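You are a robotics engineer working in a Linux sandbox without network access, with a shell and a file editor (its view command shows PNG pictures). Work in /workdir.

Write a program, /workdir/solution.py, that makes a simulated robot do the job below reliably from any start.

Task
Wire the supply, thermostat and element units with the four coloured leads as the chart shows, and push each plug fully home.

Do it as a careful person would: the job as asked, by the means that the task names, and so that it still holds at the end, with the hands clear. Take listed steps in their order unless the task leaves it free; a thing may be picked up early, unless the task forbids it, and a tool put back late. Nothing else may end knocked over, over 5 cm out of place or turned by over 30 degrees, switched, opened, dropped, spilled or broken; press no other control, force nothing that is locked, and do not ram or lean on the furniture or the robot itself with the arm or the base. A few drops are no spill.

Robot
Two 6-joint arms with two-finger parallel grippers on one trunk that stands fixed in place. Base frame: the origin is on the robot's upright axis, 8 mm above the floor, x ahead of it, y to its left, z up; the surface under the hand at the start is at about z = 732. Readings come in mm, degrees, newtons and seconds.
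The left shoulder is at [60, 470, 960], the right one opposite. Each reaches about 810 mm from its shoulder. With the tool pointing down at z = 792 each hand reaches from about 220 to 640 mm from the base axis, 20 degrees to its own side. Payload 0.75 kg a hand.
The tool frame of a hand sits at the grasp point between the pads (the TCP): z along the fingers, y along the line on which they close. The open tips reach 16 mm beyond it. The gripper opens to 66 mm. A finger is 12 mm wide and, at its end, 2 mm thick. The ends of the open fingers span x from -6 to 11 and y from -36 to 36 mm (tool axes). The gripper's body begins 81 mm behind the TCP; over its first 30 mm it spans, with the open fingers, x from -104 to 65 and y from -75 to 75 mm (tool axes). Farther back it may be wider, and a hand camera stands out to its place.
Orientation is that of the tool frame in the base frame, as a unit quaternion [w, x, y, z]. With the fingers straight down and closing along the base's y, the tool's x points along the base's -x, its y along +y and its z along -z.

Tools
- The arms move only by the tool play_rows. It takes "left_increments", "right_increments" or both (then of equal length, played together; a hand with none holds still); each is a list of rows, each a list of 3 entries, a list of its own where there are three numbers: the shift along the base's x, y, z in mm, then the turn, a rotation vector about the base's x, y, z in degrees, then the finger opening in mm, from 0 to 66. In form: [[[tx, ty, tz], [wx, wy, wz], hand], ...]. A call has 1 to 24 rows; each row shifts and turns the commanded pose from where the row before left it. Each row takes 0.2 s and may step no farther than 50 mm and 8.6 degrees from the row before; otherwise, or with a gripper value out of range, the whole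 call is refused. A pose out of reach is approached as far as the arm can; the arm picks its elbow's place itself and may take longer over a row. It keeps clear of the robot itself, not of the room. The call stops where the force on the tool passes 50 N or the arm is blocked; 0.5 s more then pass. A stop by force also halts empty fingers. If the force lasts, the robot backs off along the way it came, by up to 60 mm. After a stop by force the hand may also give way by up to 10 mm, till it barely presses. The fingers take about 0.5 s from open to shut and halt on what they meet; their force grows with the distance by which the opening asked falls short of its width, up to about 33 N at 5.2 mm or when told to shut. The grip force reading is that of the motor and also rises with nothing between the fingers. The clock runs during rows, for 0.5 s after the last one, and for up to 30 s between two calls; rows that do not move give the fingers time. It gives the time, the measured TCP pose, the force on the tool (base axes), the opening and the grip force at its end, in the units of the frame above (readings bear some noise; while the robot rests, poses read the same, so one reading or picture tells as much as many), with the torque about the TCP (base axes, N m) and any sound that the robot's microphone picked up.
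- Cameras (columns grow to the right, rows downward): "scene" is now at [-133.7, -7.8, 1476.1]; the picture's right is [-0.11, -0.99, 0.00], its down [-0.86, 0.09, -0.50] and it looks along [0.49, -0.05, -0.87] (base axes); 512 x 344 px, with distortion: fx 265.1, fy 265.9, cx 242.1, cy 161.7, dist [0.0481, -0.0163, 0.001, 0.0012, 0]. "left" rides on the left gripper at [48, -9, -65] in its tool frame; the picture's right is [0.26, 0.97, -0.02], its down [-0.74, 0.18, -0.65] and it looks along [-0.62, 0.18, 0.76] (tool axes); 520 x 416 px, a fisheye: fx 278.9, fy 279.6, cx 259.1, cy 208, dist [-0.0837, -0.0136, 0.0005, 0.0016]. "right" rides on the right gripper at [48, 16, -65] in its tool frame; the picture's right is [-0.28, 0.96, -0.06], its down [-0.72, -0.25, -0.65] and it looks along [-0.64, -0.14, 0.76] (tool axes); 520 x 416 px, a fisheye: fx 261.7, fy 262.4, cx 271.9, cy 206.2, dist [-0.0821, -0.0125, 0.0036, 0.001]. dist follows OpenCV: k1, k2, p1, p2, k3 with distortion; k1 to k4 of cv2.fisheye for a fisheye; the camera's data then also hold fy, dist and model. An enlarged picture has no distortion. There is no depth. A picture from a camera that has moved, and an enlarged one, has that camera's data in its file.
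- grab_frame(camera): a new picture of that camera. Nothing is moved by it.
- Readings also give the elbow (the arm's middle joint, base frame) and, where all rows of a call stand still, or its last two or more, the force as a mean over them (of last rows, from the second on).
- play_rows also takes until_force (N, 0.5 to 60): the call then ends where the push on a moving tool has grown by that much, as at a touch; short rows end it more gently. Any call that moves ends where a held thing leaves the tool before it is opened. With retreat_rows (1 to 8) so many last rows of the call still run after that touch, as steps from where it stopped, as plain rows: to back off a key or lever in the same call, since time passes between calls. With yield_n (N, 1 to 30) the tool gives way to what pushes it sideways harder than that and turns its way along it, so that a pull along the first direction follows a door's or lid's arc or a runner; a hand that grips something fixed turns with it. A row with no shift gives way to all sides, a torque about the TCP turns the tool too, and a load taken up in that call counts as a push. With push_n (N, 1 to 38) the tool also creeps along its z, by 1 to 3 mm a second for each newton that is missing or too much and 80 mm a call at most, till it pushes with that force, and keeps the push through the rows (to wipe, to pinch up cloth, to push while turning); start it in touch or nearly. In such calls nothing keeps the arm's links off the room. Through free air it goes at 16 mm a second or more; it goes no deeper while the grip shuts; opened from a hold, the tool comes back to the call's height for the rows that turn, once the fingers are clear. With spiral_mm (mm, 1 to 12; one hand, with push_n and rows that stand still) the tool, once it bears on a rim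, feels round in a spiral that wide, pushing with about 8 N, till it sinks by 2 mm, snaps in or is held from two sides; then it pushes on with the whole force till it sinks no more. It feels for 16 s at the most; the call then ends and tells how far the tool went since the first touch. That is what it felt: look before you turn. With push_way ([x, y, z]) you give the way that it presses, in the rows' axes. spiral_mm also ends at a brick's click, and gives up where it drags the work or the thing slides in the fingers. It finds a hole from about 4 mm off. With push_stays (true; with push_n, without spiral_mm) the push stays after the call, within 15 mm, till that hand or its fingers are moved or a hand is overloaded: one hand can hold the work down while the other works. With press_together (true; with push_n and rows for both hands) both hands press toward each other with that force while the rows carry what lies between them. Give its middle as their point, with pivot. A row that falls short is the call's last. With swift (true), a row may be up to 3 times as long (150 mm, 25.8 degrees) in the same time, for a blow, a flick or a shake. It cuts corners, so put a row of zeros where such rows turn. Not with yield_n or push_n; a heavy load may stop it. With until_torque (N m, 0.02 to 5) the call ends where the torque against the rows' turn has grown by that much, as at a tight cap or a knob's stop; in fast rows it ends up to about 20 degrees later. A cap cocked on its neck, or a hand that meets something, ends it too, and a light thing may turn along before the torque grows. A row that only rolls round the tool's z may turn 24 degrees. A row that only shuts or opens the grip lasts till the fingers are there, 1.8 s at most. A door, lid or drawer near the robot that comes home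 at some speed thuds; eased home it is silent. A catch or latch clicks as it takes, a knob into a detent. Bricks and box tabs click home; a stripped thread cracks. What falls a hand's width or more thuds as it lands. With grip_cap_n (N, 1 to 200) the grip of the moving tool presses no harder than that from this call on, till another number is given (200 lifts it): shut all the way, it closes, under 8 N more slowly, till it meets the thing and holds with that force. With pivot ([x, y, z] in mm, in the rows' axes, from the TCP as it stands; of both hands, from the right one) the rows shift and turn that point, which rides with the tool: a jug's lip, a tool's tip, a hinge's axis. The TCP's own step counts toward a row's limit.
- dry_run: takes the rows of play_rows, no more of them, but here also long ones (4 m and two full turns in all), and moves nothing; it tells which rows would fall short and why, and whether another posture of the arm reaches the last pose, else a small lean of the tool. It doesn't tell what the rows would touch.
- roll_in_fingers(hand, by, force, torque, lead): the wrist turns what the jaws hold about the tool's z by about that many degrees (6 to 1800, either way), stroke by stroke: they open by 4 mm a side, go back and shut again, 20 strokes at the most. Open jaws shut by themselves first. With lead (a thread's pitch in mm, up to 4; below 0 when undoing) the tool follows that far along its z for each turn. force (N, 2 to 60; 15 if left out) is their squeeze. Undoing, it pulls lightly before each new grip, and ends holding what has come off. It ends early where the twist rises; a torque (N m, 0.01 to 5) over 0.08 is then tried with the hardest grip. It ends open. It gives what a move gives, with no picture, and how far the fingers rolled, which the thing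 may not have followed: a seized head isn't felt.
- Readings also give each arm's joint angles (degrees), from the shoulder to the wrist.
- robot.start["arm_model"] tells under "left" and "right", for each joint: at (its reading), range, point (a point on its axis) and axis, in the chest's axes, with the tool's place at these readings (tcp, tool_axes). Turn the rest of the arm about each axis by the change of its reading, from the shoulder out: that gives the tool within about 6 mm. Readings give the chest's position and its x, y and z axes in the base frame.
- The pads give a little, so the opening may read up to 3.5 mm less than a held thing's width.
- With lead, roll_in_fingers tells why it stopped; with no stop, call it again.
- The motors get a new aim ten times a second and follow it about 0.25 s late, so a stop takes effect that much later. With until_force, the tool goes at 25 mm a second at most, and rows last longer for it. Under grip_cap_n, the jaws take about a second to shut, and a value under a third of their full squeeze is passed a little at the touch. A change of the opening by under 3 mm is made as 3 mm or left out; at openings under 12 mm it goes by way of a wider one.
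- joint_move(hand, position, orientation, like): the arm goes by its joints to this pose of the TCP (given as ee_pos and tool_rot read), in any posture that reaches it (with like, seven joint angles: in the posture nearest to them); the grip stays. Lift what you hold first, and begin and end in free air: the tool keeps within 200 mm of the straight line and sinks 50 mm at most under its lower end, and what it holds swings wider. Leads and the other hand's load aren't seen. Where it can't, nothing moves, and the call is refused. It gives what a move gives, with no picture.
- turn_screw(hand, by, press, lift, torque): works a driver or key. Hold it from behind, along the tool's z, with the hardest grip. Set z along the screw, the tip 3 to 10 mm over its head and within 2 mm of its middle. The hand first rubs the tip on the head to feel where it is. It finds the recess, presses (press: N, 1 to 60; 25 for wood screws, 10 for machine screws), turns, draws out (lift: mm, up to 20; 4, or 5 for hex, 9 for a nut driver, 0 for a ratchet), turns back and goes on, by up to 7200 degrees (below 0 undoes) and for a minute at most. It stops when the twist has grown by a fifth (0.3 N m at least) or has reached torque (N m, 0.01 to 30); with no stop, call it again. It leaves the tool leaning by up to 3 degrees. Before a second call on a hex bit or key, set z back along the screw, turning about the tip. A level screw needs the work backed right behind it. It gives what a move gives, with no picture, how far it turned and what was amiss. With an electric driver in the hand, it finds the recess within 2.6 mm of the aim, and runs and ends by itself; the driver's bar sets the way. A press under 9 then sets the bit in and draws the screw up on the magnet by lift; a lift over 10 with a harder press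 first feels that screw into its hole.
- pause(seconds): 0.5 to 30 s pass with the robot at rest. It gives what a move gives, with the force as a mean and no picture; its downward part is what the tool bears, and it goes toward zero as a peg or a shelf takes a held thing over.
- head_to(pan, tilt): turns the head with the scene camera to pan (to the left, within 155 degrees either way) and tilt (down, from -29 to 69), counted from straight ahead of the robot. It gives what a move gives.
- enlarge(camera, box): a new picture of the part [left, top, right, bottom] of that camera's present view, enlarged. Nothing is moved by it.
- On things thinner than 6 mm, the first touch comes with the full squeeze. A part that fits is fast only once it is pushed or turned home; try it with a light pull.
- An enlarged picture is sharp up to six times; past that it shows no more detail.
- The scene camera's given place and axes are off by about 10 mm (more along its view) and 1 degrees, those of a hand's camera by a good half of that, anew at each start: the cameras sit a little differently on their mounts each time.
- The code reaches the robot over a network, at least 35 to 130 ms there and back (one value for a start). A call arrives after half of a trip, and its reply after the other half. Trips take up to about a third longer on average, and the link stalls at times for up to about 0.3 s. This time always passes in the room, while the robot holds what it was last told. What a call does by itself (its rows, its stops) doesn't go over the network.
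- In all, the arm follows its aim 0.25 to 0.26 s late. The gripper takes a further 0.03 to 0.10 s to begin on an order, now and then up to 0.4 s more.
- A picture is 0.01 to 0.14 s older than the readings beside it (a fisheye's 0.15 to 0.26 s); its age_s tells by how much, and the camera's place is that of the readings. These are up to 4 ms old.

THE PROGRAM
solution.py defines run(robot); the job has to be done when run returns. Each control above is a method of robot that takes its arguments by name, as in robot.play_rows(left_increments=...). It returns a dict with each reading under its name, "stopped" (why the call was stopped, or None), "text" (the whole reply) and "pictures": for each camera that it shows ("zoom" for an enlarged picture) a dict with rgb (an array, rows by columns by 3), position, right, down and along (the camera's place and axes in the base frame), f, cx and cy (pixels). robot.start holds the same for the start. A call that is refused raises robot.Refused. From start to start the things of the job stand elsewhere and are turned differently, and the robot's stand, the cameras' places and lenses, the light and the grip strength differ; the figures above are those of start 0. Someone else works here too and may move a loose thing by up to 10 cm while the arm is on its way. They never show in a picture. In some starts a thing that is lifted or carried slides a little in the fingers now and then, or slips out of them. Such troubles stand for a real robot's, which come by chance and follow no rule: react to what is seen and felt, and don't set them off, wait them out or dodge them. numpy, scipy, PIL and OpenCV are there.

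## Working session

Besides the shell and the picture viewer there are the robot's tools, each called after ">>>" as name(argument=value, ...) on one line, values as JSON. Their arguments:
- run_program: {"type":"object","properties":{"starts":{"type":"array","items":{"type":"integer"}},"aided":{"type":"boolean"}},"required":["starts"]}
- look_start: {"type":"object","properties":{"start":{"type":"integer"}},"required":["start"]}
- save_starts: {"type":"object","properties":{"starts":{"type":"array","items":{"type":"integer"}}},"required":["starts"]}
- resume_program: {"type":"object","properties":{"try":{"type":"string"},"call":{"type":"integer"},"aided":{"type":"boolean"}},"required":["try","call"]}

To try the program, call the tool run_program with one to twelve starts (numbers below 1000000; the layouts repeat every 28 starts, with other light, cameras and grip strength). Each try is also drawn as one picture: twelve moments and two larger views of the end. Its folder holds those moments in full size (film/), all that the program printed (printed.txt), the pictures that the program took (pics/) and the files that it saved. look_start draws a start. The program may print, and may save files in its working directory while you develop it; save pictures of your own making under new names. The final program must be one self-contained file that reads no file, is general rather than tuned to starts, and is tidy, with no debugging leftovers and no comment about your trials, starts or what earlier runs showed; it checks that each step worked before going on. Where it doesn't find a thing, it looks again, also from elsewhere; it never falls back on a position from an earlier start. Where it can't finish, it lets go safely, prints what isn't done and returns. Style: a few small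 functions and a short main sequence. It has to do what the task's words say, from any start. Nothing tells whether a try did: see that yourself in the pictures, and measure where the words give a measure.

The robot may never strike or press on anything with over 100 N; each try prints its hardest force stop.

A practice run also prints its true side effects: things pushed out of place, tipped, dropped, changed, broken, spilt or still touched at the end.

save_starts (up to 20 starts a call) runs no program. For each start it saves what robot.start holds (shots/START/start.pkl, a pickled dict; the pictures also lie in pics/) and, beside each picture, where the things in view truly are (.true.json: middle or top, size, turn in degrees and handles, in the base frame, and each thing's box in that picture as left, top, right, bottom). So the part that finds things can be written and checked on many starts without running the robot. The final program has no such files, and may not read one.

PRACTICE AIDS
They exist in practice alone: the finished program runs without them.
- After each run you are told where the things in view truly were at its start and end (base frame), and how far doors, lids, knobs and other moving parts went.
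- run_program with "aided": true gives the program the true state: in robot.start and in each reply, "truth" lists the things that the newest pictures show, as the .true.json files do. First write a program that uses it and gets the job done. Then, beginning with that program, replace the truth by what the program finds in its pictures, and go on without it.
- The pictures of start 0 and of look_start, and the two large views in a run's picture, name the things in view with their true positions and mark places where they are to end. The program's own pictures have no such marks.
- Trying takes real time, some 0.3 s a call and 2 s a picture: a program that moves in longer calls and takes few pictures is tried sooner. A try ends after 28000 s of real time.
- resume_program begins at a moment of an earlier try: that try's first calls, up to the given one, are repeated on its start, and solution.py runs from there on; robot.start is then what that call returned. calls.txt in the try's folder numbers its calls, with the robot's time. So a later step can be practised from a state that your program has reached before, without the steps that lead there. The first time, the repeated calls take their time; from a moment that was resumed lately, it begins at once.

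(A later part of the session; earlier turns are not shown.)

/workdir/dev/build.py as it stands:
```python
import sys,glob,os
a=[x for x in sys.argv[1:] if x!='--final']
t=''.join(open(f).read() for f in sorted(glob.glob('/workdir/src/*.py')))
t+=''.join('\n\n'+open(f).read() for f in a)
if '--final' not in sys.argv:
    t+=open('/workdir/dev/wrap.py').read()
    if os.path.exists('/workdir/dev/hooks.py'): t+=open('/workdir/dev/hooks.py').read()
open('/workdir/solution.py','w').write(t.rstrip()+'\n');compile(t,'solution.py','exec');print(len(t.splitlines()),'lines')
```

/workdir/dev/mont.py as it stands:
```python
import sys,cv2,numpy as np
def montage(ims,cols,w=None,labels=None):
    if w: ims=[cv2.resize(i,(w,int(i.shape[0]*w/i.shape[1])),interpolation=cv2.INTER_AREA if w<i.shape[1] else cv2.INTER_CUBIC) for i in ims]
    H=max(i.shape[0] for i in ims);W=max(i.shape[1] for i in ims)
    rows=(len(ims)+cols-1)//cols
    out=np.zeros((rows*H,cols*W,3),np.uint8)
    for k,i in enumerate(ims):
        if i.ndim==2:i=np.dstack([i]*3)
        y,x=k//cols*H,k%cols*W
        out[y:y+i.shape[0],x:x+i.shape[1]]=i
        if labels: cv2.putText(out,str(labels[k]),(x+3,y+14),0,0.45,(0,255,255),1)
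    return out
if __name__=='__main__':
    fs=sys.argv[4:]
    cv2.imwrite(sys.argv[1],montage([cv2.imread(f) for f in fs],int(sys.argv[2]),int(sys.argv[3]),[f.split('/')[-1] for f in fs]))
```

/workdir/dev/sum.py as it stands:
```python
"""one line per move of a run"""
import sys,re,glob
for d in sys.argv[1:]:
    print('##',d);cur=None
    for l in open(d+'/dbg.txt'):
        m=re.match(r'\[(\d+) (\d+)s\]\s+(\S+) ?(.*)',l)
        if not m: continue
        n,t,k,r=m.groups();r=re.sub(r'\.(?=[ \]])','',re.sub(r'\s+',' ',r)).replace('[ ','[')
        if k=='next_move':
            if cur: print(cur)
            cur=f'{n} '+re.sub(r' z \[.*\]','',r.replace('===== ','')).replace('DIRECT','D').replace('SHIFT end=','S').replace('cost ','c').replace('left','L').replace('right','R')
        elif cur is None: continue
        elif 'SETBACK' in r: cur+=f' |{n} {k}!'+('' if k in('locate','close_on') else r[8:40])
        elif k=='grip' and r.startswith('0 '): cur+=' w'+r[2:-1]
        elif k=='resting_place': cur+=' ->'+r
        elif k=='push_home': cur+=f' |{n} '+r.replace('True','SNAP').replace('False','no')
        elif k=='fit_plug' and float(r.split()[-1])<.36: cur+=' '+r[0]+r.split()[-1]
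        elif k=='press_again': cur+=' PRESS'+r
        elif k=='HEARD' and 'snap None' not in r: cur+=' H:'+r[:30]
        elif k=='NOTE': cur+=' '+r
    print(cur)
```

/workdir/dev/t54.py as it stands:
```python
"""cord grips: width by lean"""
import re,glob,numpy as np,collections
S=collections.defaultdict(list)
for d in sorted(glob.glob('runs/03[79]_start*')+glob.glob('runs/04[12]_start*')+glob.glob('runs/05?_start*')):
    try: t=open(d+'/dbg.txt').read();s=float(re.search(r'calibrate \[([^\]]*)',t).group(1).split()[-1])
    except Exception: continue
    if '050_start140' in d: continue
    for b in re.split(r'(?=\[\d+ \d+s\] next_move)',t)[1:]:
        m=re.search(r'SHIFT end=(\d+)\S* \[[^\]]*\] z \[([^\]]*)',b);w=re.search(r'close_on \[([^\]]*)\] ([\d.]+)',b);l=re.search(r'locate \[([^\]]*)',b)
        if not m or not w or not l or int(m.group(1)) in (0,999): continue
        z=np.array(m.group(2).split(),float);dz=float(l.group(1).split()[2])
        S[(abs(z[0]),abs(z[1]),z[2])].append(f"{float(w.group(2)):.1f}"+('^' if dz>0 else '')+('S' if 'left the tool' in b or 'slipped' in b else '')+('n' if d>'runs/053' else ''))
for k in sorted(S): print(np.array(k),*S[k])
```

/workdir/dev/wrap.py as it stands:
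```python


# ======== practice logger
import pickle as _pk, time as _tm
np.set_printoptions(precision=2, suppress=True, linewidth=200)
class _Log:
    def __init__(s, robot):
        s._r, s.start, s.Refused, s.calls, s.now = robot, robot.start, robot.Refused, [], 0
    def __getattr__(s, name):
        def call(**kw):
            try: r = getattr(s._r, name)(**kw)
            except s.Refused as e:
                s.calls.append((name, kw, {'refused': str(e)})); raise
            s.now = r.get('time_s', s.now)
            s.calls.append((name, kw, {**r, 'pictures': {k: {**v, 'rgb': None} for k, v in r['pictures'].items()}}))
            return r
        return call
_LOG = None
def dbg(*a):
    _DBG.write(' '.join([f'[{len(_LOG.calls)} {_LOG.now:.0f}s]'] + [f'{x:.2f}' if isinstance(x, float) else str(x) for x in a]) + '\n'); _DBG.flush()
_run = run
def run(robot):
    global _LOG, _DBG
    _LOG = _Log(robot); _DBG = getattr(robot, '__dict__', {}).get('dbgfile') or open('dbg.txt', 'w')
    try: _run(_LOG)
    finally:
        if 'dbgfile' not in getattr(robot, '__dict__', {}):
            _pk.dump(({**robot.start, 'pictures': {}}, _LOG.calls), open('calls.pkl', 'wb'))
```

>>> run_program(starts=[206,170,171,172,173,174,175,176,187,191,192,194])

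```text
start 206: the program ran to its end; ended at 742 s after 662 calls; force stops 0; side effects: none; picture: runs/055_start206/film.png
truly, at the start (base frame, mm): blue lead middle [250.0, 126.0, 741.0]; blue plug middle [287.0, 334.0, 745.0], turned -10.0 degrees; blue plug middle [270.0, -103.0, 745.0], turned -57.0 degrees; red lead middle [334.0, 101.0, 742.0]; red plug middle [383.0, 256.0, 745.0], turned -79.0 degrees; red plug middle [323.0, -62.0, 745.0], turned 62.0 degrees; green lead middle [410.0, 93.0, 744.0]; green plug middle [220.0, 225.0, 747.0], turned 99.0 degrees; green plug middle [505.0, -119.0, 745.0], turned -171.0 degrees; brown lead middle [460.0, -1.0, 741.0]; brown plug middle [401.0, 178.0, 745.0], turned -78.0 degrees; brown plug middle [404.0, -161.0, 745.0], turned -83.0 degrees
truly, at the end (base frame, mm): blue lead middle [411.0, 74.0, 759.0]; blue plug middle [507.0, 241.0, 783.0], turned 143.0 degrees; blue plug middle [505.0, -89.0, 783.0], turned -93.0 degrees; red lead middle [415.0, 12.0, 766.0]; red plug middle [506.0, 51.0, 783.0], turned -84.0 degrees; red plug middle [505.0, -44.0, 783.0], turned -92.0 degrees; green lead middle [463.0, 50.0, 759.0]; green plug middle [507.0, 197.0, 783.0], turned 77.0 degrees; green plug middle [505.0, -133.0, 783.0], turned 162.0 degrees; brown lead middle [412.0, 193.0, 759.0]; brown plug middle [508.0, 286.0, 783.0], turned 87.0 degrees; brown plug middle [506.0, 101.0, 783.0], turned -174.0 degrees
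All eight plugs are home.

start 170: the program ran to its end; ended at 634 s after 572 calls; force stops 1, the hardest at 50 N; side effects: none; picture: runs/055_start170/film.png
truly, at the start (base frame, mm): blue lead middle [242.0, 5.0, 737.0]; blue plug middle [289.0, 230.0, 741.0], turned -58.0 degrees; blue plug middle [240.0, -241.0, 741.0], turned 174.0 degrees; red lead middle [298.0, 28.0, 737.0]; red plug middle [310.0, 194.0, 741.0], turned 9.0 degrees; red plug middle [286.0, -135.0, 741.0], turned -135.0 degrees; green lead middle [351.0, 61.0, 737.0]; green plug middle [421.0, 296.0, 741.0], turned -17.0 degrees; green plug middle [298.0, -175.0, 741.0], turned -59.0 degrees; brown lead middle [417.0, -90.0, 737.0]; brown plug middle [472.0, 89.0, 741.0], turned -137.0 degrees; brown plug middle [392.0, -281.0, 741.0], turned 1.0 degrees; wiring chart middle [739.0, -68.0, 875.0], turned -97.0 degrees
truly, at the end (base frame, mm): blue lead middle [388.0, -23.0, 758.0]; blue plug middle [491.0, 145.0, 778.0], turned -55.0 degrees; blue plug middle [482.0, -185.0, 779.0], turned -75.0 degrees; red lead middle [393.0, -83.0, 764.0]; red plug middle [486.0, -45.0, 778.0], turned -102.0 degrees; red plug middle [483.0, -141.0, 778.0], turned 107.0 degrees; green lead middle [390.0, -68.0, 756.0]; green plug middle [490.0, 100.0, 778.0], turned 10.0 degrees; green plug middle [481.0, -230.0, 778.0], turned 124.0 degrees; brown lead middle [393.0, 94.0, 756.0]; brown plug middle [492.0, 189.0, 778.0], turned -92.0 degrees; brown plug middle [487.0, 4.0, 778.0], turned -91.0 degrees
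Trying again: stopped in row 1 (left hand): the force on the tool passed its limit at 50 N (the readings are from after the stop); the commanded pose is now the measured one.
Trying again: stopped in row 4 (right hand): the held thing left the tool; the commanded pose is now the measured one.
All eight plugs are home.

start 171: the program ran to its end; ended at 648 s after 570 calls; force stops 0; side effects: none; picture: runs/055_start171/film.png
truly, at the start (base frame, mm): blue lead middle [259.0, 60.0, 753.0]; blue plug middle [297.0, 298.0, 757.0], turned -31.0 degrees; blue plug middle [256.0, -184.0, 757.0], turned -93.0 degrees; red lead middle [413.0, 125.0, 754.0]; red plug middle [407.0, 291.0, 757.0], turned -128.0 degrees; red plug middle [428.0, -40.0, 757.0], turned -80.0 degrees; green lead middle [344.0, 11.0, 753.0]; green plug middle [356.0, 254.0, 757.0], turned 140.0 degrees; green plug middle [293.0, -227.0, 757.0], turned -136.0 degrees; brown lead middle [399.0, -10.0, 753.0]; brown plug middle [442.0, 172.0, 757.0], turned -102.0 degrees; brown plug middle [381.0, -188.0, 757.0], turned -23.0 degrees
truly, at the end (base frame, mm): blue lead middle [386.0, 21.0, 778.0]; blue plug middle [502.0, 178.0, 793.0], turned -106.0 degrees; blue plug middle [470.0, -150.0, 793.0], turned -97.0 degrees; red lead middle [391.0, -60.0, 778.0]; red plug middle [483.0, -10.0, 793.0], turned 84.0 degrees; red plug middle [474.0, -107.0, 793.0], turned 84.0 degrees; green lead middle [381.0, -27.0, 773.0]; green plug middle [498.0, 135.0, 793.0], turned -106.0 degrees; green plug middle [465.0, -193.0, 793.0], turned -180.0 degrees; brown lead middle [408.0, 120.0, 771.0]; brown plug middle [507.0, 221.0, 793.0], turned 82.0 degrees; brown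 plug middle [488.0, 38.0, 793.0], turned -124.0 degrees
All eight plugs are home.

start 172: the program ran to its end; ended at 612 s after 577 calls; force stops 0; side effects: none; picture: runs/055_start172/film.png
truly, at the start (base frame, mm): blue lead middle [325.0, -35.0, 743.0]; blue plug middle [278.0, 197.0, 745.0], turned -153.0 degrees; blue plug middle [292.0, -256.0, 745.0], turned -122.0 degrees; red lead middle [394.0, -74.0, 741.0]; red plug middle [355.0, 53.0, 745.0], turned -45.0 degrees; red plug middle [341.0, -209.0, 745.0], turned -167.0 degrees; green lead middle [423.0, -1.0, 741.0]; green plug middle [350.0, 234.0, 745.0], turned 8.0 degrees; green plug middle [496.0, -235.0, 745.0], turned -85.0 degrees; brown lead middle [515.0, 64.0, 741.0]; brown plug middle [466.0, 241.0, 745.0], turned -86.0 degrees; brown plug middle [485.0, -123.0, 745.0], turned -84.0 degrees
truly, at the end (base frame, mm): blue lead middle [440.0, -40.0, 758.0]; blue plug middle [532.0, 131.0, 781.0], turned 82.0 degrees; blue plug middle [543.0, -199.0, 781.0], turned -104.0 degrees; red lead middle [451.0, -99.0, 766.0]; red plug middle [539.0, -58.0, 781.0], turned 91.0 degrees; red plug middle [541.0, -156.0, 781.0], turned 141.0 degrees; green lead middle [443.0, -79.0, 757.0]; green plug middle [533.0, 88.0, 781.0], turned -34.0 degrees; green plug middle [545.0, -242.0, 781.0], turned -102.0 degrees; brown lead middle [445.0, 93.0, 760.0]; brown plug middle [529.0, 174.0, 781.0], turned 64.0 degrees; brown plug middle [537.0, -10.0, 781.0], turned 92.0 degrees
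All eight plugs are home.

start 173: the program ran to its end; ended at 599 s after 549 calls; force stops 0; side effects: none; picture: runs/055_start173/film.png
truly, at the start (base frame, mm): blue lead middle [228.0, 47.0, 735.0]; blue plug middle [297.0, 270.0, 739.0], turned -127.0 degrees; blue plug middle [237.0, -194.0, 739.0], turned 9.0 degrees; red lead middle [325.0, 139.0, 737.0]; red plug middle [362.0, 296.0, 739.0], turned -70.0 degrees; red plug middle [244.0, -5.0, 739.0], turned 165.0 degrees; green lead middle [301.0, -27.0, 735.0]; green plug middle [339.0, 216.0, 739.0], turned 58.0 degrees; green plug middle [263.0, -271.0, 739.0], turned -119.0 degrees; brown lead middle [355.0, 16.0, 735.0]; brown plug middle [444.0, 183.0, 739.0], turned 173.0 degrees; brown plug middle [307.0, -169.0, 739.0], turned -92.0 degrees
truly, at the end (base frame, mm): blue lead middle [392.0, -8.0, 757.0]; blue plug middle [490.0, 160.0, 776.0], turned -71.0 degrees; blue plug middle [487.0, -170.0, 776.0], turned 27.0 degrees; red lead middle [413.0, -103.0, 758.0]; red plug middle [489.0, -29.0, 776.0], turned -89.0 degrees; red plug middle [487.0, -126.0, 776.0], turned 90.0 degrees; green lead middle [392.0, -49.0, 752.0]; green plug middle [489.0, 116.0, 776.0], turned -8.0 degrees; green plug middle [487.0, -214.0, 776.0], turned 72.0 degrees; brown lead middle [396.0, 115.0, 753.0]; brown plug middle [491.0, 204.0, 776.0], turned 66.0 degrees; brown plug middle [489.0, 19.0, 776.0], turned 91.0 degrees
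All eight plugs are home.

start 174: the program ran to its end; ended at 479 s after 443 calls; force stops 0; side effects: none; picture: runs/055_start174/film.png
truly, at the start (base frame, mm): blue lead middle [320.0, 35.0, 752.0]; blue plug middle [318.0, 274.0, 755.0], turned -42.0 degrees; blue plug middle [251.0, -196.0, 755.0], turned -67.0 degrees; red lead middle [362.0, 28.0, 752.0]; red plug middle [362.0, 192.0, 755.0], turned 180.0 degrees; red plug middle [333.0, -133.0, 755.0], turned -63.0 degrees; green lead middle [425.0, 10.0, 752.0]; green plug middle [517.0, 220.0, 755.0], turned -146.0 degrees; green plug middle [328.0, -198.0, 755.0], turned -64.0 degrees; brown lead middle [434.0, 60.0, 752.0]; brown plug middle [403.0, 252.0, 755.0], turned -57.0 degrees; brown plug middle [462.0, -132.0, 755.0], turned 83.0 degrees
truly, at the end (base frame, mm): blue lead middle [447.0, 26.0, 769.0]; blue plug middle [547.0, 188.0, 791.0], turned 34.0 degrees; blue plug middle [540.0, -141.0, 791.0], turned -29.0 degrees; red lead middle [452.0, -45.0, 778.0]; red plug middle [543.0, 0.0, 791.0], turned -90.0 degrees; red plug middle [541.0, -99.0, 791.0], turned 153.0 degrees; green lead middle [447.0, -17.0, 767.0]; green plug middle [546.0, 146.0, 791.0], turned -34.0 degrees; green plug middle [538.0, -183.0, 791.0], turned -144.0 degrees; brown lead middle [451.0, 138.0, 769.0]; brown plug middle [548.0, 230.0, 791.0], turned 5.0 degrees; brown plug middle [544.0, 47.0, 791.0], turned 90.0 degrees
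All eight plugs are home.

start 175: the program ran to its end; ended at 546 s after 474 calls; force stops 0; side effects: none; picture: runs/055_start175/film.png
truly, at the start (base frame, mm): blue lead middle [219.0, 18.0, 746.0]; blue plug middle [235.0, 249.0, 750.0], turned -74.0 degrees; blue plug middle [234.0, -223.0, 750.0], turned -39.0 degrees; red lead middle [288.0, 54.0, 747.0]; red plug middle [246.0, 212.0, 750.0], turned -112.0 degrees; red plug middle [287.0, -109.0, 750.0], turned -96.0 degrees; green lead middle [394.0, -36.0, 746.0]; green plug middle [292.0, 162.0, 750.0], turned -98.0 degrees; green plug middle [391.0, -277.0, 750.0], turned -167.0 degrees; brown lead middle [447.0, -18.0, 746.0]; brown plug middle [448.0, 171.0, 750.0], turned -138.0 degrees; brown plug middle [420.0, -204.0, 750.0], turned -71.0 degrees; wiring chart middle [726.0, -41.0, 879.0], turned -89.0 degrees
truly, at the end (base frame, mm): blue lead middle [385.0, -7.0, 764.0]; blue plug middle [484.0, 160.0, 786.0], turned 119.0 degrees; blue plug middle [479.0, -170.0, 786.0], turned 156.0 degrees; red lead middle [390.0, -74.0, 774.0]; red plug middle [481.0, -29.0, 786.0], turned 108.0 degrees; red plug middle [480.0, -128.0, 786.0], turned -125.0 degrees; green lead middle [385.0, -47.0, 762.0]; green plug middle [484.0, 117.0, 786.0], turned 3.0 degrees; green plug middle [478.0, -213.0, 786.0], turned -153.0 degrees; brown lead middle [392.0, 117.0, 764.0]; brown plug middle [485.0, 202.0, 786.0], turned -54.0 degrees; brown plug middle [481.0, 18.0, 786.0], turned 92.0 degrees
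All eight plugs are home.

start 176: the program ran to its end; ended at 551 s after 492 calls; force stops 0; side effects: none; picture: runs/055_start176/film.png
truly, at the start (base frame, mm): blue lead middle [307.0, -48.0, 735.0]; blue plug middle [263.0, 188.0, 739.0], turned 106.0 degrees; blue plug middle [254.0, -276.0, 739.0], turned -149.0 degrees; red lead middle [345.0, -72.0, 739.0]; red plug middle [363.0, 90.0, 739.0], turned -107.0 degrees; red plug middle [321.0, -234.0, 739.0], turned -88.0 degrees; green lead middle [351.0, 43.0, 735.0]; green plug middle [328.0, 282.0, 739.0], turned 28.0 degrees; green plug middle [406.0, -189.0, 739.0], turned -134.0 degrees; brown lead middle [466.0, -80.0, 736.0]; brown plug middle [379.0, 85.0, 739.0], turned -31.0 degrees; brown plug middle [451.0, -254.0, 739.0], turned -80.0 degrees
truly, at the end (base frame, mm): blue lead middle [446.0, -10.0, 758.0]; blue plug middle [542.0, 156.0, 775.0], turned 78.0 degrees; blue plug middle [548.0, -173.0, 776.0], turned 34.0 degrees; red lead middle [458.0, -81.0, 756.0]; red plug middle [545.0, -32.0, 775.0], turned 90.0 degrees; red plug middle [547.0, -131.0, 775.0], turned 115.0 degrees; green lead middle [449.0, -48.0, 752.0]; green plug middle [543.0, 114.0, 775.0], turned -65.0 degrees; green plug middle [548.0, -216.0, 775.0], turned 121.0 degrees; brown lead middle [454.0, 120.0, 755.0]; brown plug middle [542.0, 199.0, 775.0], turned -55.0 degrees; brown plug middle [545.0, 15.0, 775.0], turned 92.0 degrees
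All eight plugs are home.

start 187: the program ran to its end; ended at 539 s after 468 calls; force stops 0; side effects: none; picture: runs/055_start187/film.png
truly, at the start (base frame, mm): blue lead middle [251.0, -7.0, 738.0]; blue plug middle [333.0, 208.0, 742.0], turned -94.0 degrees; blue plug middle [300.0, -225.0, 742.0], turned -84.0 degrees; red lead middle [428.0, 61.0, 739.0]; red plug middle [363.0, 194.0, 742.0], turned 42.0 degrees; red plug middle [359.0, -51.0, 742.0], turned 136.0 degrees; green lead middle [491.0, -20.0, 738.0]; green plug middle [506.0, 222.0, 742.0], turned -104.0 degrees; green plug middle [448.0, -258.0, 742.0], turned 38.0 degrees; brown lead middle [451.0, 52.0, 738.0]; brown plug middle [420.0, 228.0, 742.0], turned 6.0 degrees; brown plug middle [404.0, -134.0, 742.0], turned 176.0 degrees
truly, at the end (base frame, mm): blue lead middle [433.0, -45.0, 754.0]; blue plug middle [524.0, 126.0, 778.0], turned 63.0 degrees; blue plug middle [536.0, -204.0, 777.0], turned 120.0 degrees; red lead middle [471.0, -96.0, 756.0]; red plug middle [531.0, -62.0, 778.0], turned -70.0 degrees; red plug middle [535.0, -162.0, 778.0], turned -90.0 degrees; green lead middle [451.0, -82.0, 751.0]; green plug middle [525.0, 83.0, 777.0], turned 72.0 degrees; green plug middle [538.0, -246.0, 777.0], turned 108.0 degrees; brown lead middle [442.0, 49.0, 756.0]; brown plug middle [522.0, 168.0, 778.0], turned 80.0 degrees; brown plug middle [529.0, -16.0, 777.0], turned -90.0 degrees
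All eight plugs are home.

start 191: the program ran to its end; ended at 559 s after 509 calls; force stops 0; side effects: none; picture: runs/055_start191/film.png
truly, at the start (base frame, mm): blue lead middle [320.0, 52.0, 747.0]; blue plug middle [276.0, 269.0, 751.0], turned -56.0 degrees; blue plug middle [290.0, -156.0, 751.0], turned -80.0 degrees; red lead middle [454.0, 19.0, 749.0]; red plug middle [413.0, 173.0, 751.0], turned -99.0 degrees; red plug middle [489.0, -137.0, 751.0], turned 3.0 degrees; green lead middle [414.0, 104.0, 747.0]; green plug middle [442.0, 342.0, 751.0], turned -30.0 degrees; green plug middle [398.0, -137.0, 751.0], turned -73.0 degrees; brown lead middle [507.0, 81.0, 748.0]; brown plug middle [491.0, 270.0, 751.0], turned 19.0 degrees; brown plug middle [441.0, -73.0, 751.0], turned -154.0 degrees
truly, at the end (base frame, mm): blue lead middle [437.0, 55.0, 772.0]; blue plug middle [539.0, 228.0, 789.0], turned -90.0 degrees; blue plug middle [532.0, -102.0, 789.0], turned 36.0 degrees; red lead middle [451.0, -19.0, 776.0]; red plug middle [534.0, 38.0, 789.0], turned -92.0 degrees; red plug middle [533.0, -57.0, 789.0], turned -94.0 degrees; green lead middle [438.0, 18.0, 764.0]; green plug middle [538.0, 183.0, 789.0], turned -72.0 degrees; green plug middle [531.0, -147.0, 789.0], turned 145.0 degrees; brown lead middle [443.0, 179.0, 766.0]; brown plug middle [540.0, 272.0, 789.0], turned -73.0 degrees; brown plug middle [536.0, 88.0, 789.0], turned 149.0 degrees
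All eight plugs are home.

start 192: the program ran to its end; ended at 625 s after 539 calls; force stops 0; side effects: none; picture: runs/055_start192/film.png
truly, at the start (base frame, mm): blue lead middle [256.0, 131.0, 741.0]; blue plug middle [291.0, 346.0, 745.0], turned -53.0 degrees; blue plug middle [289.0, -98.0, 745.0], turned -41.0 degrees; red lead middle [351.0, 183.0, 743.0]; red plug middle [432.0, 321.0, 745.0], turned -43.0 degrees; red plug middle [307.0, 36.0, 746.0], turned -100.0 degrees; green lead middle [372.0, 50.0, 742.0]; green plug middle [323.0, 281.0, 745.0], turned -88.0 degrees; green plug middle [330.0, -143.0, 745.0], turned -98.0 degrees; brown lead middle [464.0, 132.0, 741.0]; brown plug middle [528.0, 315.0, 745.0], turned -119.0 degrees; brown plug middle [432.0, -59.0, 745.0], turned -132.0 degrees
truly, at the end (base frame, mm): blue lead middle [410.0, 48.0, 764.0]; blue plug middle [514.0, 204.0, 781.0], turned 67.0 degrees; blue plug middle [491.0, -125.0, 781.0], turned 122.0 degrees; red lead middle [413.0, -31.0, 761.0]; red plug middle [501.0, 16.0, 781.0], turned 85.0 degrees; red plug middle [494.0, -83.0, 781.0], turned 87.0 degrees; green lead middle [430.0, -4.0, 758.0]; green plug middle [511.0, 162.0, 781.0], turned 60.0 degrees; green plug middle [488.0, -167.0, 781.0], turned 51.0 degrees; brown lead middle [415.0, 161.0, 758.0]; brown plug middle [517.0, 247.0, 781.0], turned 63.0 degrees; brown plug middle [504.0, 63.0, 781.0], turned -115.0 degrees
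All eight plugs are home.

start 194: the program ran to its end; ended at 604 s after 532 calls; force stops 0; side effects: none; picture: runs/055_start194/film.png
truly, at the start (base frame, mm): blue lead middle [297.0, 52.0, 738.0]; blue plug middle [303.0, 298.0, 742.0], turned -78.0 degrees; blue plug middle [291.0, -193.0, 742.0], turned -72.0 degrees; red lead middle [271.0, 87.0, 739.0]; red plug middle [242.0, 246.0, 742.0], turned 8.0 degrees; red plug middle [253.0, -71.0, 742.0], turned 166.0 degrees; green lead middle [320.0, -28.0, 738.0]; green plug middle [323.0, 214.0, 742.0], turned -59.0 degrees; green plug middle [395.0, -244.0, 742.0], turned -45.0 degrees; brown lead middle [388.0, -83.0, 738.0]; brown plug middle [471.0, 86.0, 742.0], turned -125.0 degrees; brown plug middle [360.0, -270.0, 742.0], turned -85.0 degrees
truly, at the end (base frame, mm): blue lead middle [402.0, 21.0, 756.0]; blue plug middle [502.0, 186.0, 778.0], turned 86.0 degrees; blue plug middle [496.0, -144.0, 778.0], turned 124.0 degrees; red lead middle [408.0, -45.0, 762.0]; red plug middle [499.0, -3.0, 778.0], turned 85.0 degrees; red plug middle [497.0, -101.0, 778.0], turned 102.0 degrees; green lead middle [403.0, -23.0, 753.0]; green plug middle [503.0, 143.0, 778.0], turned 104.0 degrees; green plug middle [495.0, -187.0, 778.0], turned 123.0 degrees; brown lead middle [408.0, 149.0, 756.0]; brown plug middle [505.0, 229.0, 778.0], turned -62.0 degrees; brown plug middle [500.0, 45.0, 778.0], turned 133.0 degrees
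All eight plugs are home.
```

```bash
cd /workdir; python3 dev/sum.py runs/055_start{206,170} | cut -c1-170; grep -B9 -A1 "force on the tool" runs/055_start170/dbg.txt | head -12 | cut -c1-140; python3 dev/t54.py | grep "0.2[34] "; grep -c press_again runs/055*/dbg.txt | grep -v ":0"
```

```text
## runs/055_start206
77 green 7 L S146? [480 15 745 -73] c282 w2.5 ->[312 57 745 -45]
98 green 7 R D [410 -31 745 -35] c460 w13.0 |134 SNAP [0.17 0.18 0.17]
142 green 2 L S38? [248 207 745 124] c209 w3.0 ->[248 207 745 124]
164 green 2 L S50? [257 183 745 112] c241 w2.8 ->[257 183 745 112]
186 green 2 R S86 [280 144 745 110] c289 w3.0 ->[312 57 745 116]
207 green 2 L D [260 135 745 155] c98 w13.8 w13.0 |254 SNAP [-0.76 -0.25 -0.14]
263 brown 0 L D [406 173 745 130] c497 w15.0 w13.2 |298 no [-15.73 -0.22 -1.39] |317 SNAP [-0.12 -0.64 0.32]
326 brown 3 L D [391 -8 745 -80] c0 w13.0 |361 SNAP [-1.22 0.45 -0.12]
371 red 5 R D [291 -53 745 -100] c588 w14.5 w13.5 |406 no [-16.9 1.7 -0.1] |431 SNAP [1.14 -0.89 0.36]
441 red 4 L S62 [380 136 745 81] c192 w2.5 ->[332 75 745 89]
465 red 4 L D [310 136 745 110] c16 w14.2 w13.8 |501 no [-17.4 -0.18 -0.77] |515 no [-16.66 -2.83 -1.01] |529 no [-15.3 -1.48 1.33] |552 SNAP [0.43 0.4 0.6 ]
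562 blue 6 R D [267 -99 745 -100] c628 w14.0 w13.5 |608 SNAP [0.79 0.01 -0.58]
618 blue 1 L D [277 282 745 95] c0 w13.0 |654 SNAP [0.71 -0.16 -0.58]
## runs/055_start170
82 brown 0 L S50 [465 29 742 56] c205 w2.3 ->[390 77 742 58]
103 brown 0 L D [416 121 742 65] c427 w12.9 |136 SNAP [-0.03 -0.2 0.34]
144 brown 3 L D [355 -100 742 -80] c8 w12.5 |179 SNAP [-0.89 -0.54 -0.28]
188 green 7 R D [301 -166 742 -110] c447 w12.9 |216 no [-14.31 2.1 -2.4 ] |238 SNAP [2.23 -0.07 -1.64]
248 green 2 L D [356 146 742 80] c19 w12.5 |280 SNAP [-0.7 -0.25 0.38]
290 red 5 R D [283 -128 742 -85] c598 w12.5 |317 no [-15.15 3.24 0.2 ] |332 no [-14.25 0.21 -0.65] |352 SNAP [0.76 -0.05 1.33]
362 red 4 R D [293 80 742 100] c0 w12.9 |397 SNAP [0.2 -0.11 0.18]
407 blue 1 L D [284 223 742 30] c666 H:None stopped in row 1 (left ha |418 close_on!
427 blue 1 L D [281 228 742 40] c766 w12.9 |454 no [-15.4 -0.56 -1.88] |476 SNAP [-0.3 -0.05 -0.01]
486 blue 6 R S98 [244 -127 742 -104] c231 w0.0 ->[291 -77 742 -112] H:None stopped in row 4 (right h |498 carry!stopped in row 4 (right hand): t
507 blue 6 R S38 [236 -186 742 -93] c277 w2.3 ->[289 -139 742 -92]
531 blue 6 R D [278 -195 742 -80] c16 w12.9 |564 SNAP [0.95 -0.18 -0.39]
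[407 448s] next_move ===== blue 1 left DIRECT [284. 223. 742.  30.] z [ 0.31  0.25 -0.92] cost 666
[410 454s] fit_plug left [-0.72  2.08 -0.05 -0.14  0.39  3.82] 0.56
[410 454s] locate [-0.72  2.08  0.    0.    0.    3.82]
[412 457s]    adv 0.00 [ 0.57 -1.43  0.9  -0.07 -0.25 -0.03] [-0.6  0.8  4.3] 
[413 458s]    adv 0.00 [ 0.59 -1.93  1.01 -0.1  -0.15 -0.  ] [ 0.4 -0.4  4.6] 
[414 458s]    adv 0.00 [ 0.71 -2.52  1.1  -0.33 -0.2  -0.05] [ 0.  -2.1  4.2] 
[415 459s]    adv 0.00 [-0.06 -1.22  0.7  -0.32 -0.21 -0.05] [ 1.  -2.2  4.9] 
[416 460s]    adv 0.00 [-0.84 -0.11 -0.3  -0.2  -0.22  0.11] [ 0.8 -1.9  3.5] 
[417 461s]    adv 0.00 [-0.21 -0.6   1.   -0.67 -0.35  0.14] [-0.1 -1.8  4. ] 
[418 462s]   HEARD None stopped in row 1 (left hand): the force on the tool passed its limit at 50 N (the readings are from after the stop);
[418 462s] close_on SETBACK stopped in row 1 (left hand): the force on the tool passed its limit at 50 N (the readings are from after the st
[419 463s]    grip 30 30.00
[ 0.36  0.24 -0.9 ] 3.1 2.5 2.2 2.6 3.1 0.0 2.3 0.0 2.1 2.8 2.7 2.7 0.0n 2.4n 2.7n 0.0n 3.0Sn 0.0n 3.0n 3.1n 2.0n 3.0n
[ 0.39  0.23 -0.89] 2.5 2.3 2.4 2.3 2.2 2.9n
[ 0.45  0.23 -0.86] 0.0 0.0 2.8 2.8 2.3n 2.7Sn 2.3n 0.0Sn
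```

```bash
cd /workdir && cat > solution.py <<'E'
def run(robot):
    robot.enlarge(camera="left", box=[130, 100, 400, 330])
    for o in (18, 14, 0):
        r = robot.play_rows(left_increments=[[[0,0,0],[0,0,0],o]])
        print(o, r["time_s"], r["stopped"], r["left_width"], r["left_ft_force"], r["left_ee_pos"])
    robot.enlarge(camera="left", box=[130, 100, 400, 330])
E
grep -A3 "^418" runs/055_start170/calls.txt | cut -c1-200
```

```text
418 461.8 s play_rows
419 462.8 s play_rows
420 464.8 s play_rows
421 466.8 s play_rows
```

>>> resume_program(try="055_start170", call=417)

```text
start 170: the program ran to its end; ended at 464 s after 5 calls; force stops 0; side effects: rig blue lead a is still touched; picture: runs/056_start170/film.png
truly, at the start (base frame, mm): blue lead middle [242.0, 5.0, 737.0]; blue plug middle [289.0, 230.0, 741.0], turned -58.0 degrees; blue plug middle [240.0, -241.0, 741.0], turned 174.0 degrees; red lead middle [298.0, 28.0, 737.0]; red plug middle [310.0, 194.0, 741.0], turned 9.0 degrees; red plug middle [286.0, -135.0, 741.0], turned -135.0 degrees; green lead middle [351.0, 61.0, 737.0]; green plug middle [421.0, 296.0, 741.0], turned -17.0 degrees; green plug middle [298.0, -175.0, 741.0], turned -59.0 degrees; brown lead middle [417.0, -90.0, 737.0]; brown plug middle [472.0, 89.0, 741.0], turned -137.0 degrees; brown plug middle [392.0, -281.0, 741.0], turned 1.0 degrees; wiring chart middle [739.0, -68.0, 875.0], turned -97.0 degrees
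truly, at the end (base frame, mm): blue lead middle [242.0, 6.0, 737.0]; blue plug middle [288.0, 231.0, 744.0], turned 133.0 degrees; blue plug middle [241.0, -241.0, 741.0], turned -9.0 degrees; red lead middle [393.0, -84.0, 765.0]; red plug middle [486.0, -45.0, 779.0], turned -149.0 degrees; red plug middle [483.0, -141.0, 778.0], turned 103.0 degrees; green lead middle [389.0, -68.0, 759.0]; green plug middle [490.0, 100.0, 778.0], turned 169.0 degrees; green plug middle [481.0, -230.0, 778.0], turned 121.0 degrees; brown lead middle [393.0, 95.0, 758.0]; brown plug middle [492.0, 189.0, 778.0], turned -92.0 degrees; brown plug middle [487.0, 4.0, 778.0], turned -91.0 degrees; nut tub lid middle [606.0, 447.0, 586.0], turned 88.0 degrees
18 461.9 None 17.6 [0.2, -1.6, 4.1] [284.5, 221.1, 757.8]
14 463.2 None 14.8 [-1.0, 3.3, 5.9] [284.3, 221.5, 757.6]
0 464.0 None 12.9 [-2.6, 4.3, 3.9] [283.6, 221.7, 757.3]
```

```bash
cd /workdir && python3 dev/build.py --final; d=$(ls -d runs/*_start170 | tail -1); python3 dev/mont.py view/m.png 2 500 $d/pics/*zoom.png
```

```text
1347 lines
```

View /workdir/view/m.png

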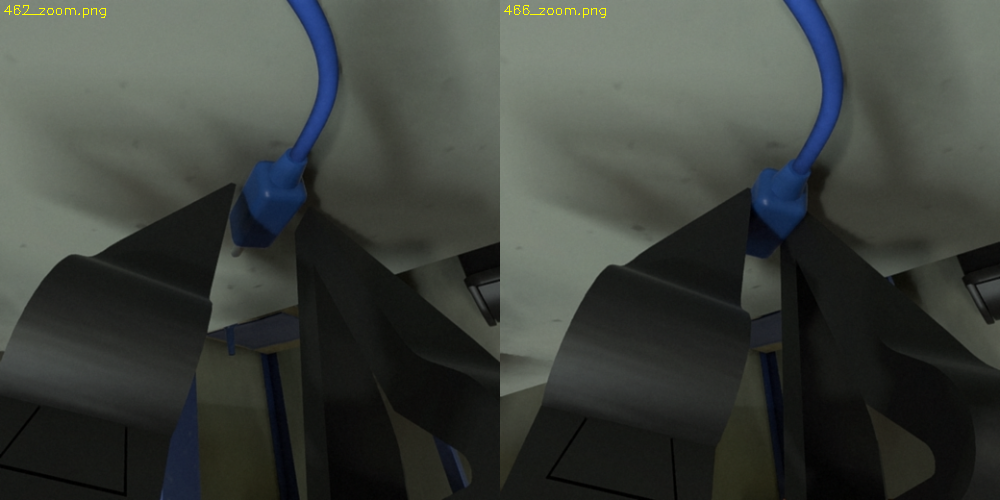

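```bash
cd /workdir && python3 dev/build.py --final && cp solution.py /tmp/final_v10.py && awk 'length>100' solution.py; grep -n -i "open(\|pickle\|dbg\|truth\|start [0-9]\|trial\|earlier run" solution.py; python3 - <<'E'
import ast,re
t=open('/workdir/solution.py').read();m=ast.parse(t)
names=set()
for n in ast.walk(m):
    if isinstance(n,(ast.FunctionDef,ast.ClassDef)): names.add(n.name)
    if isinstance(n,ast.Name) and isinstance(n.ctx,ast.Store): names.add(n.id)
    if isinstance(n,ast.alias): names.add(n.asname or n.name)
print('unused:',[n for n in names if len(re.findall(r'\b'+re.escape(n)+r'\b',t))<2])
print(sorted(((n.end_lineno-n.lineno+1,n.name) for n in ast.walk(m) if isinstance(n,ast.FunctionDef)),reverse=True)[:6])
E
```

```text
1347 lines
unused: ['run']
[(28, 'push_home'), (26, 'insert'), (22, 'read_chart'), (22, 'adjust'), (20, 'resting_place'), (19, 'withdraw')]
```

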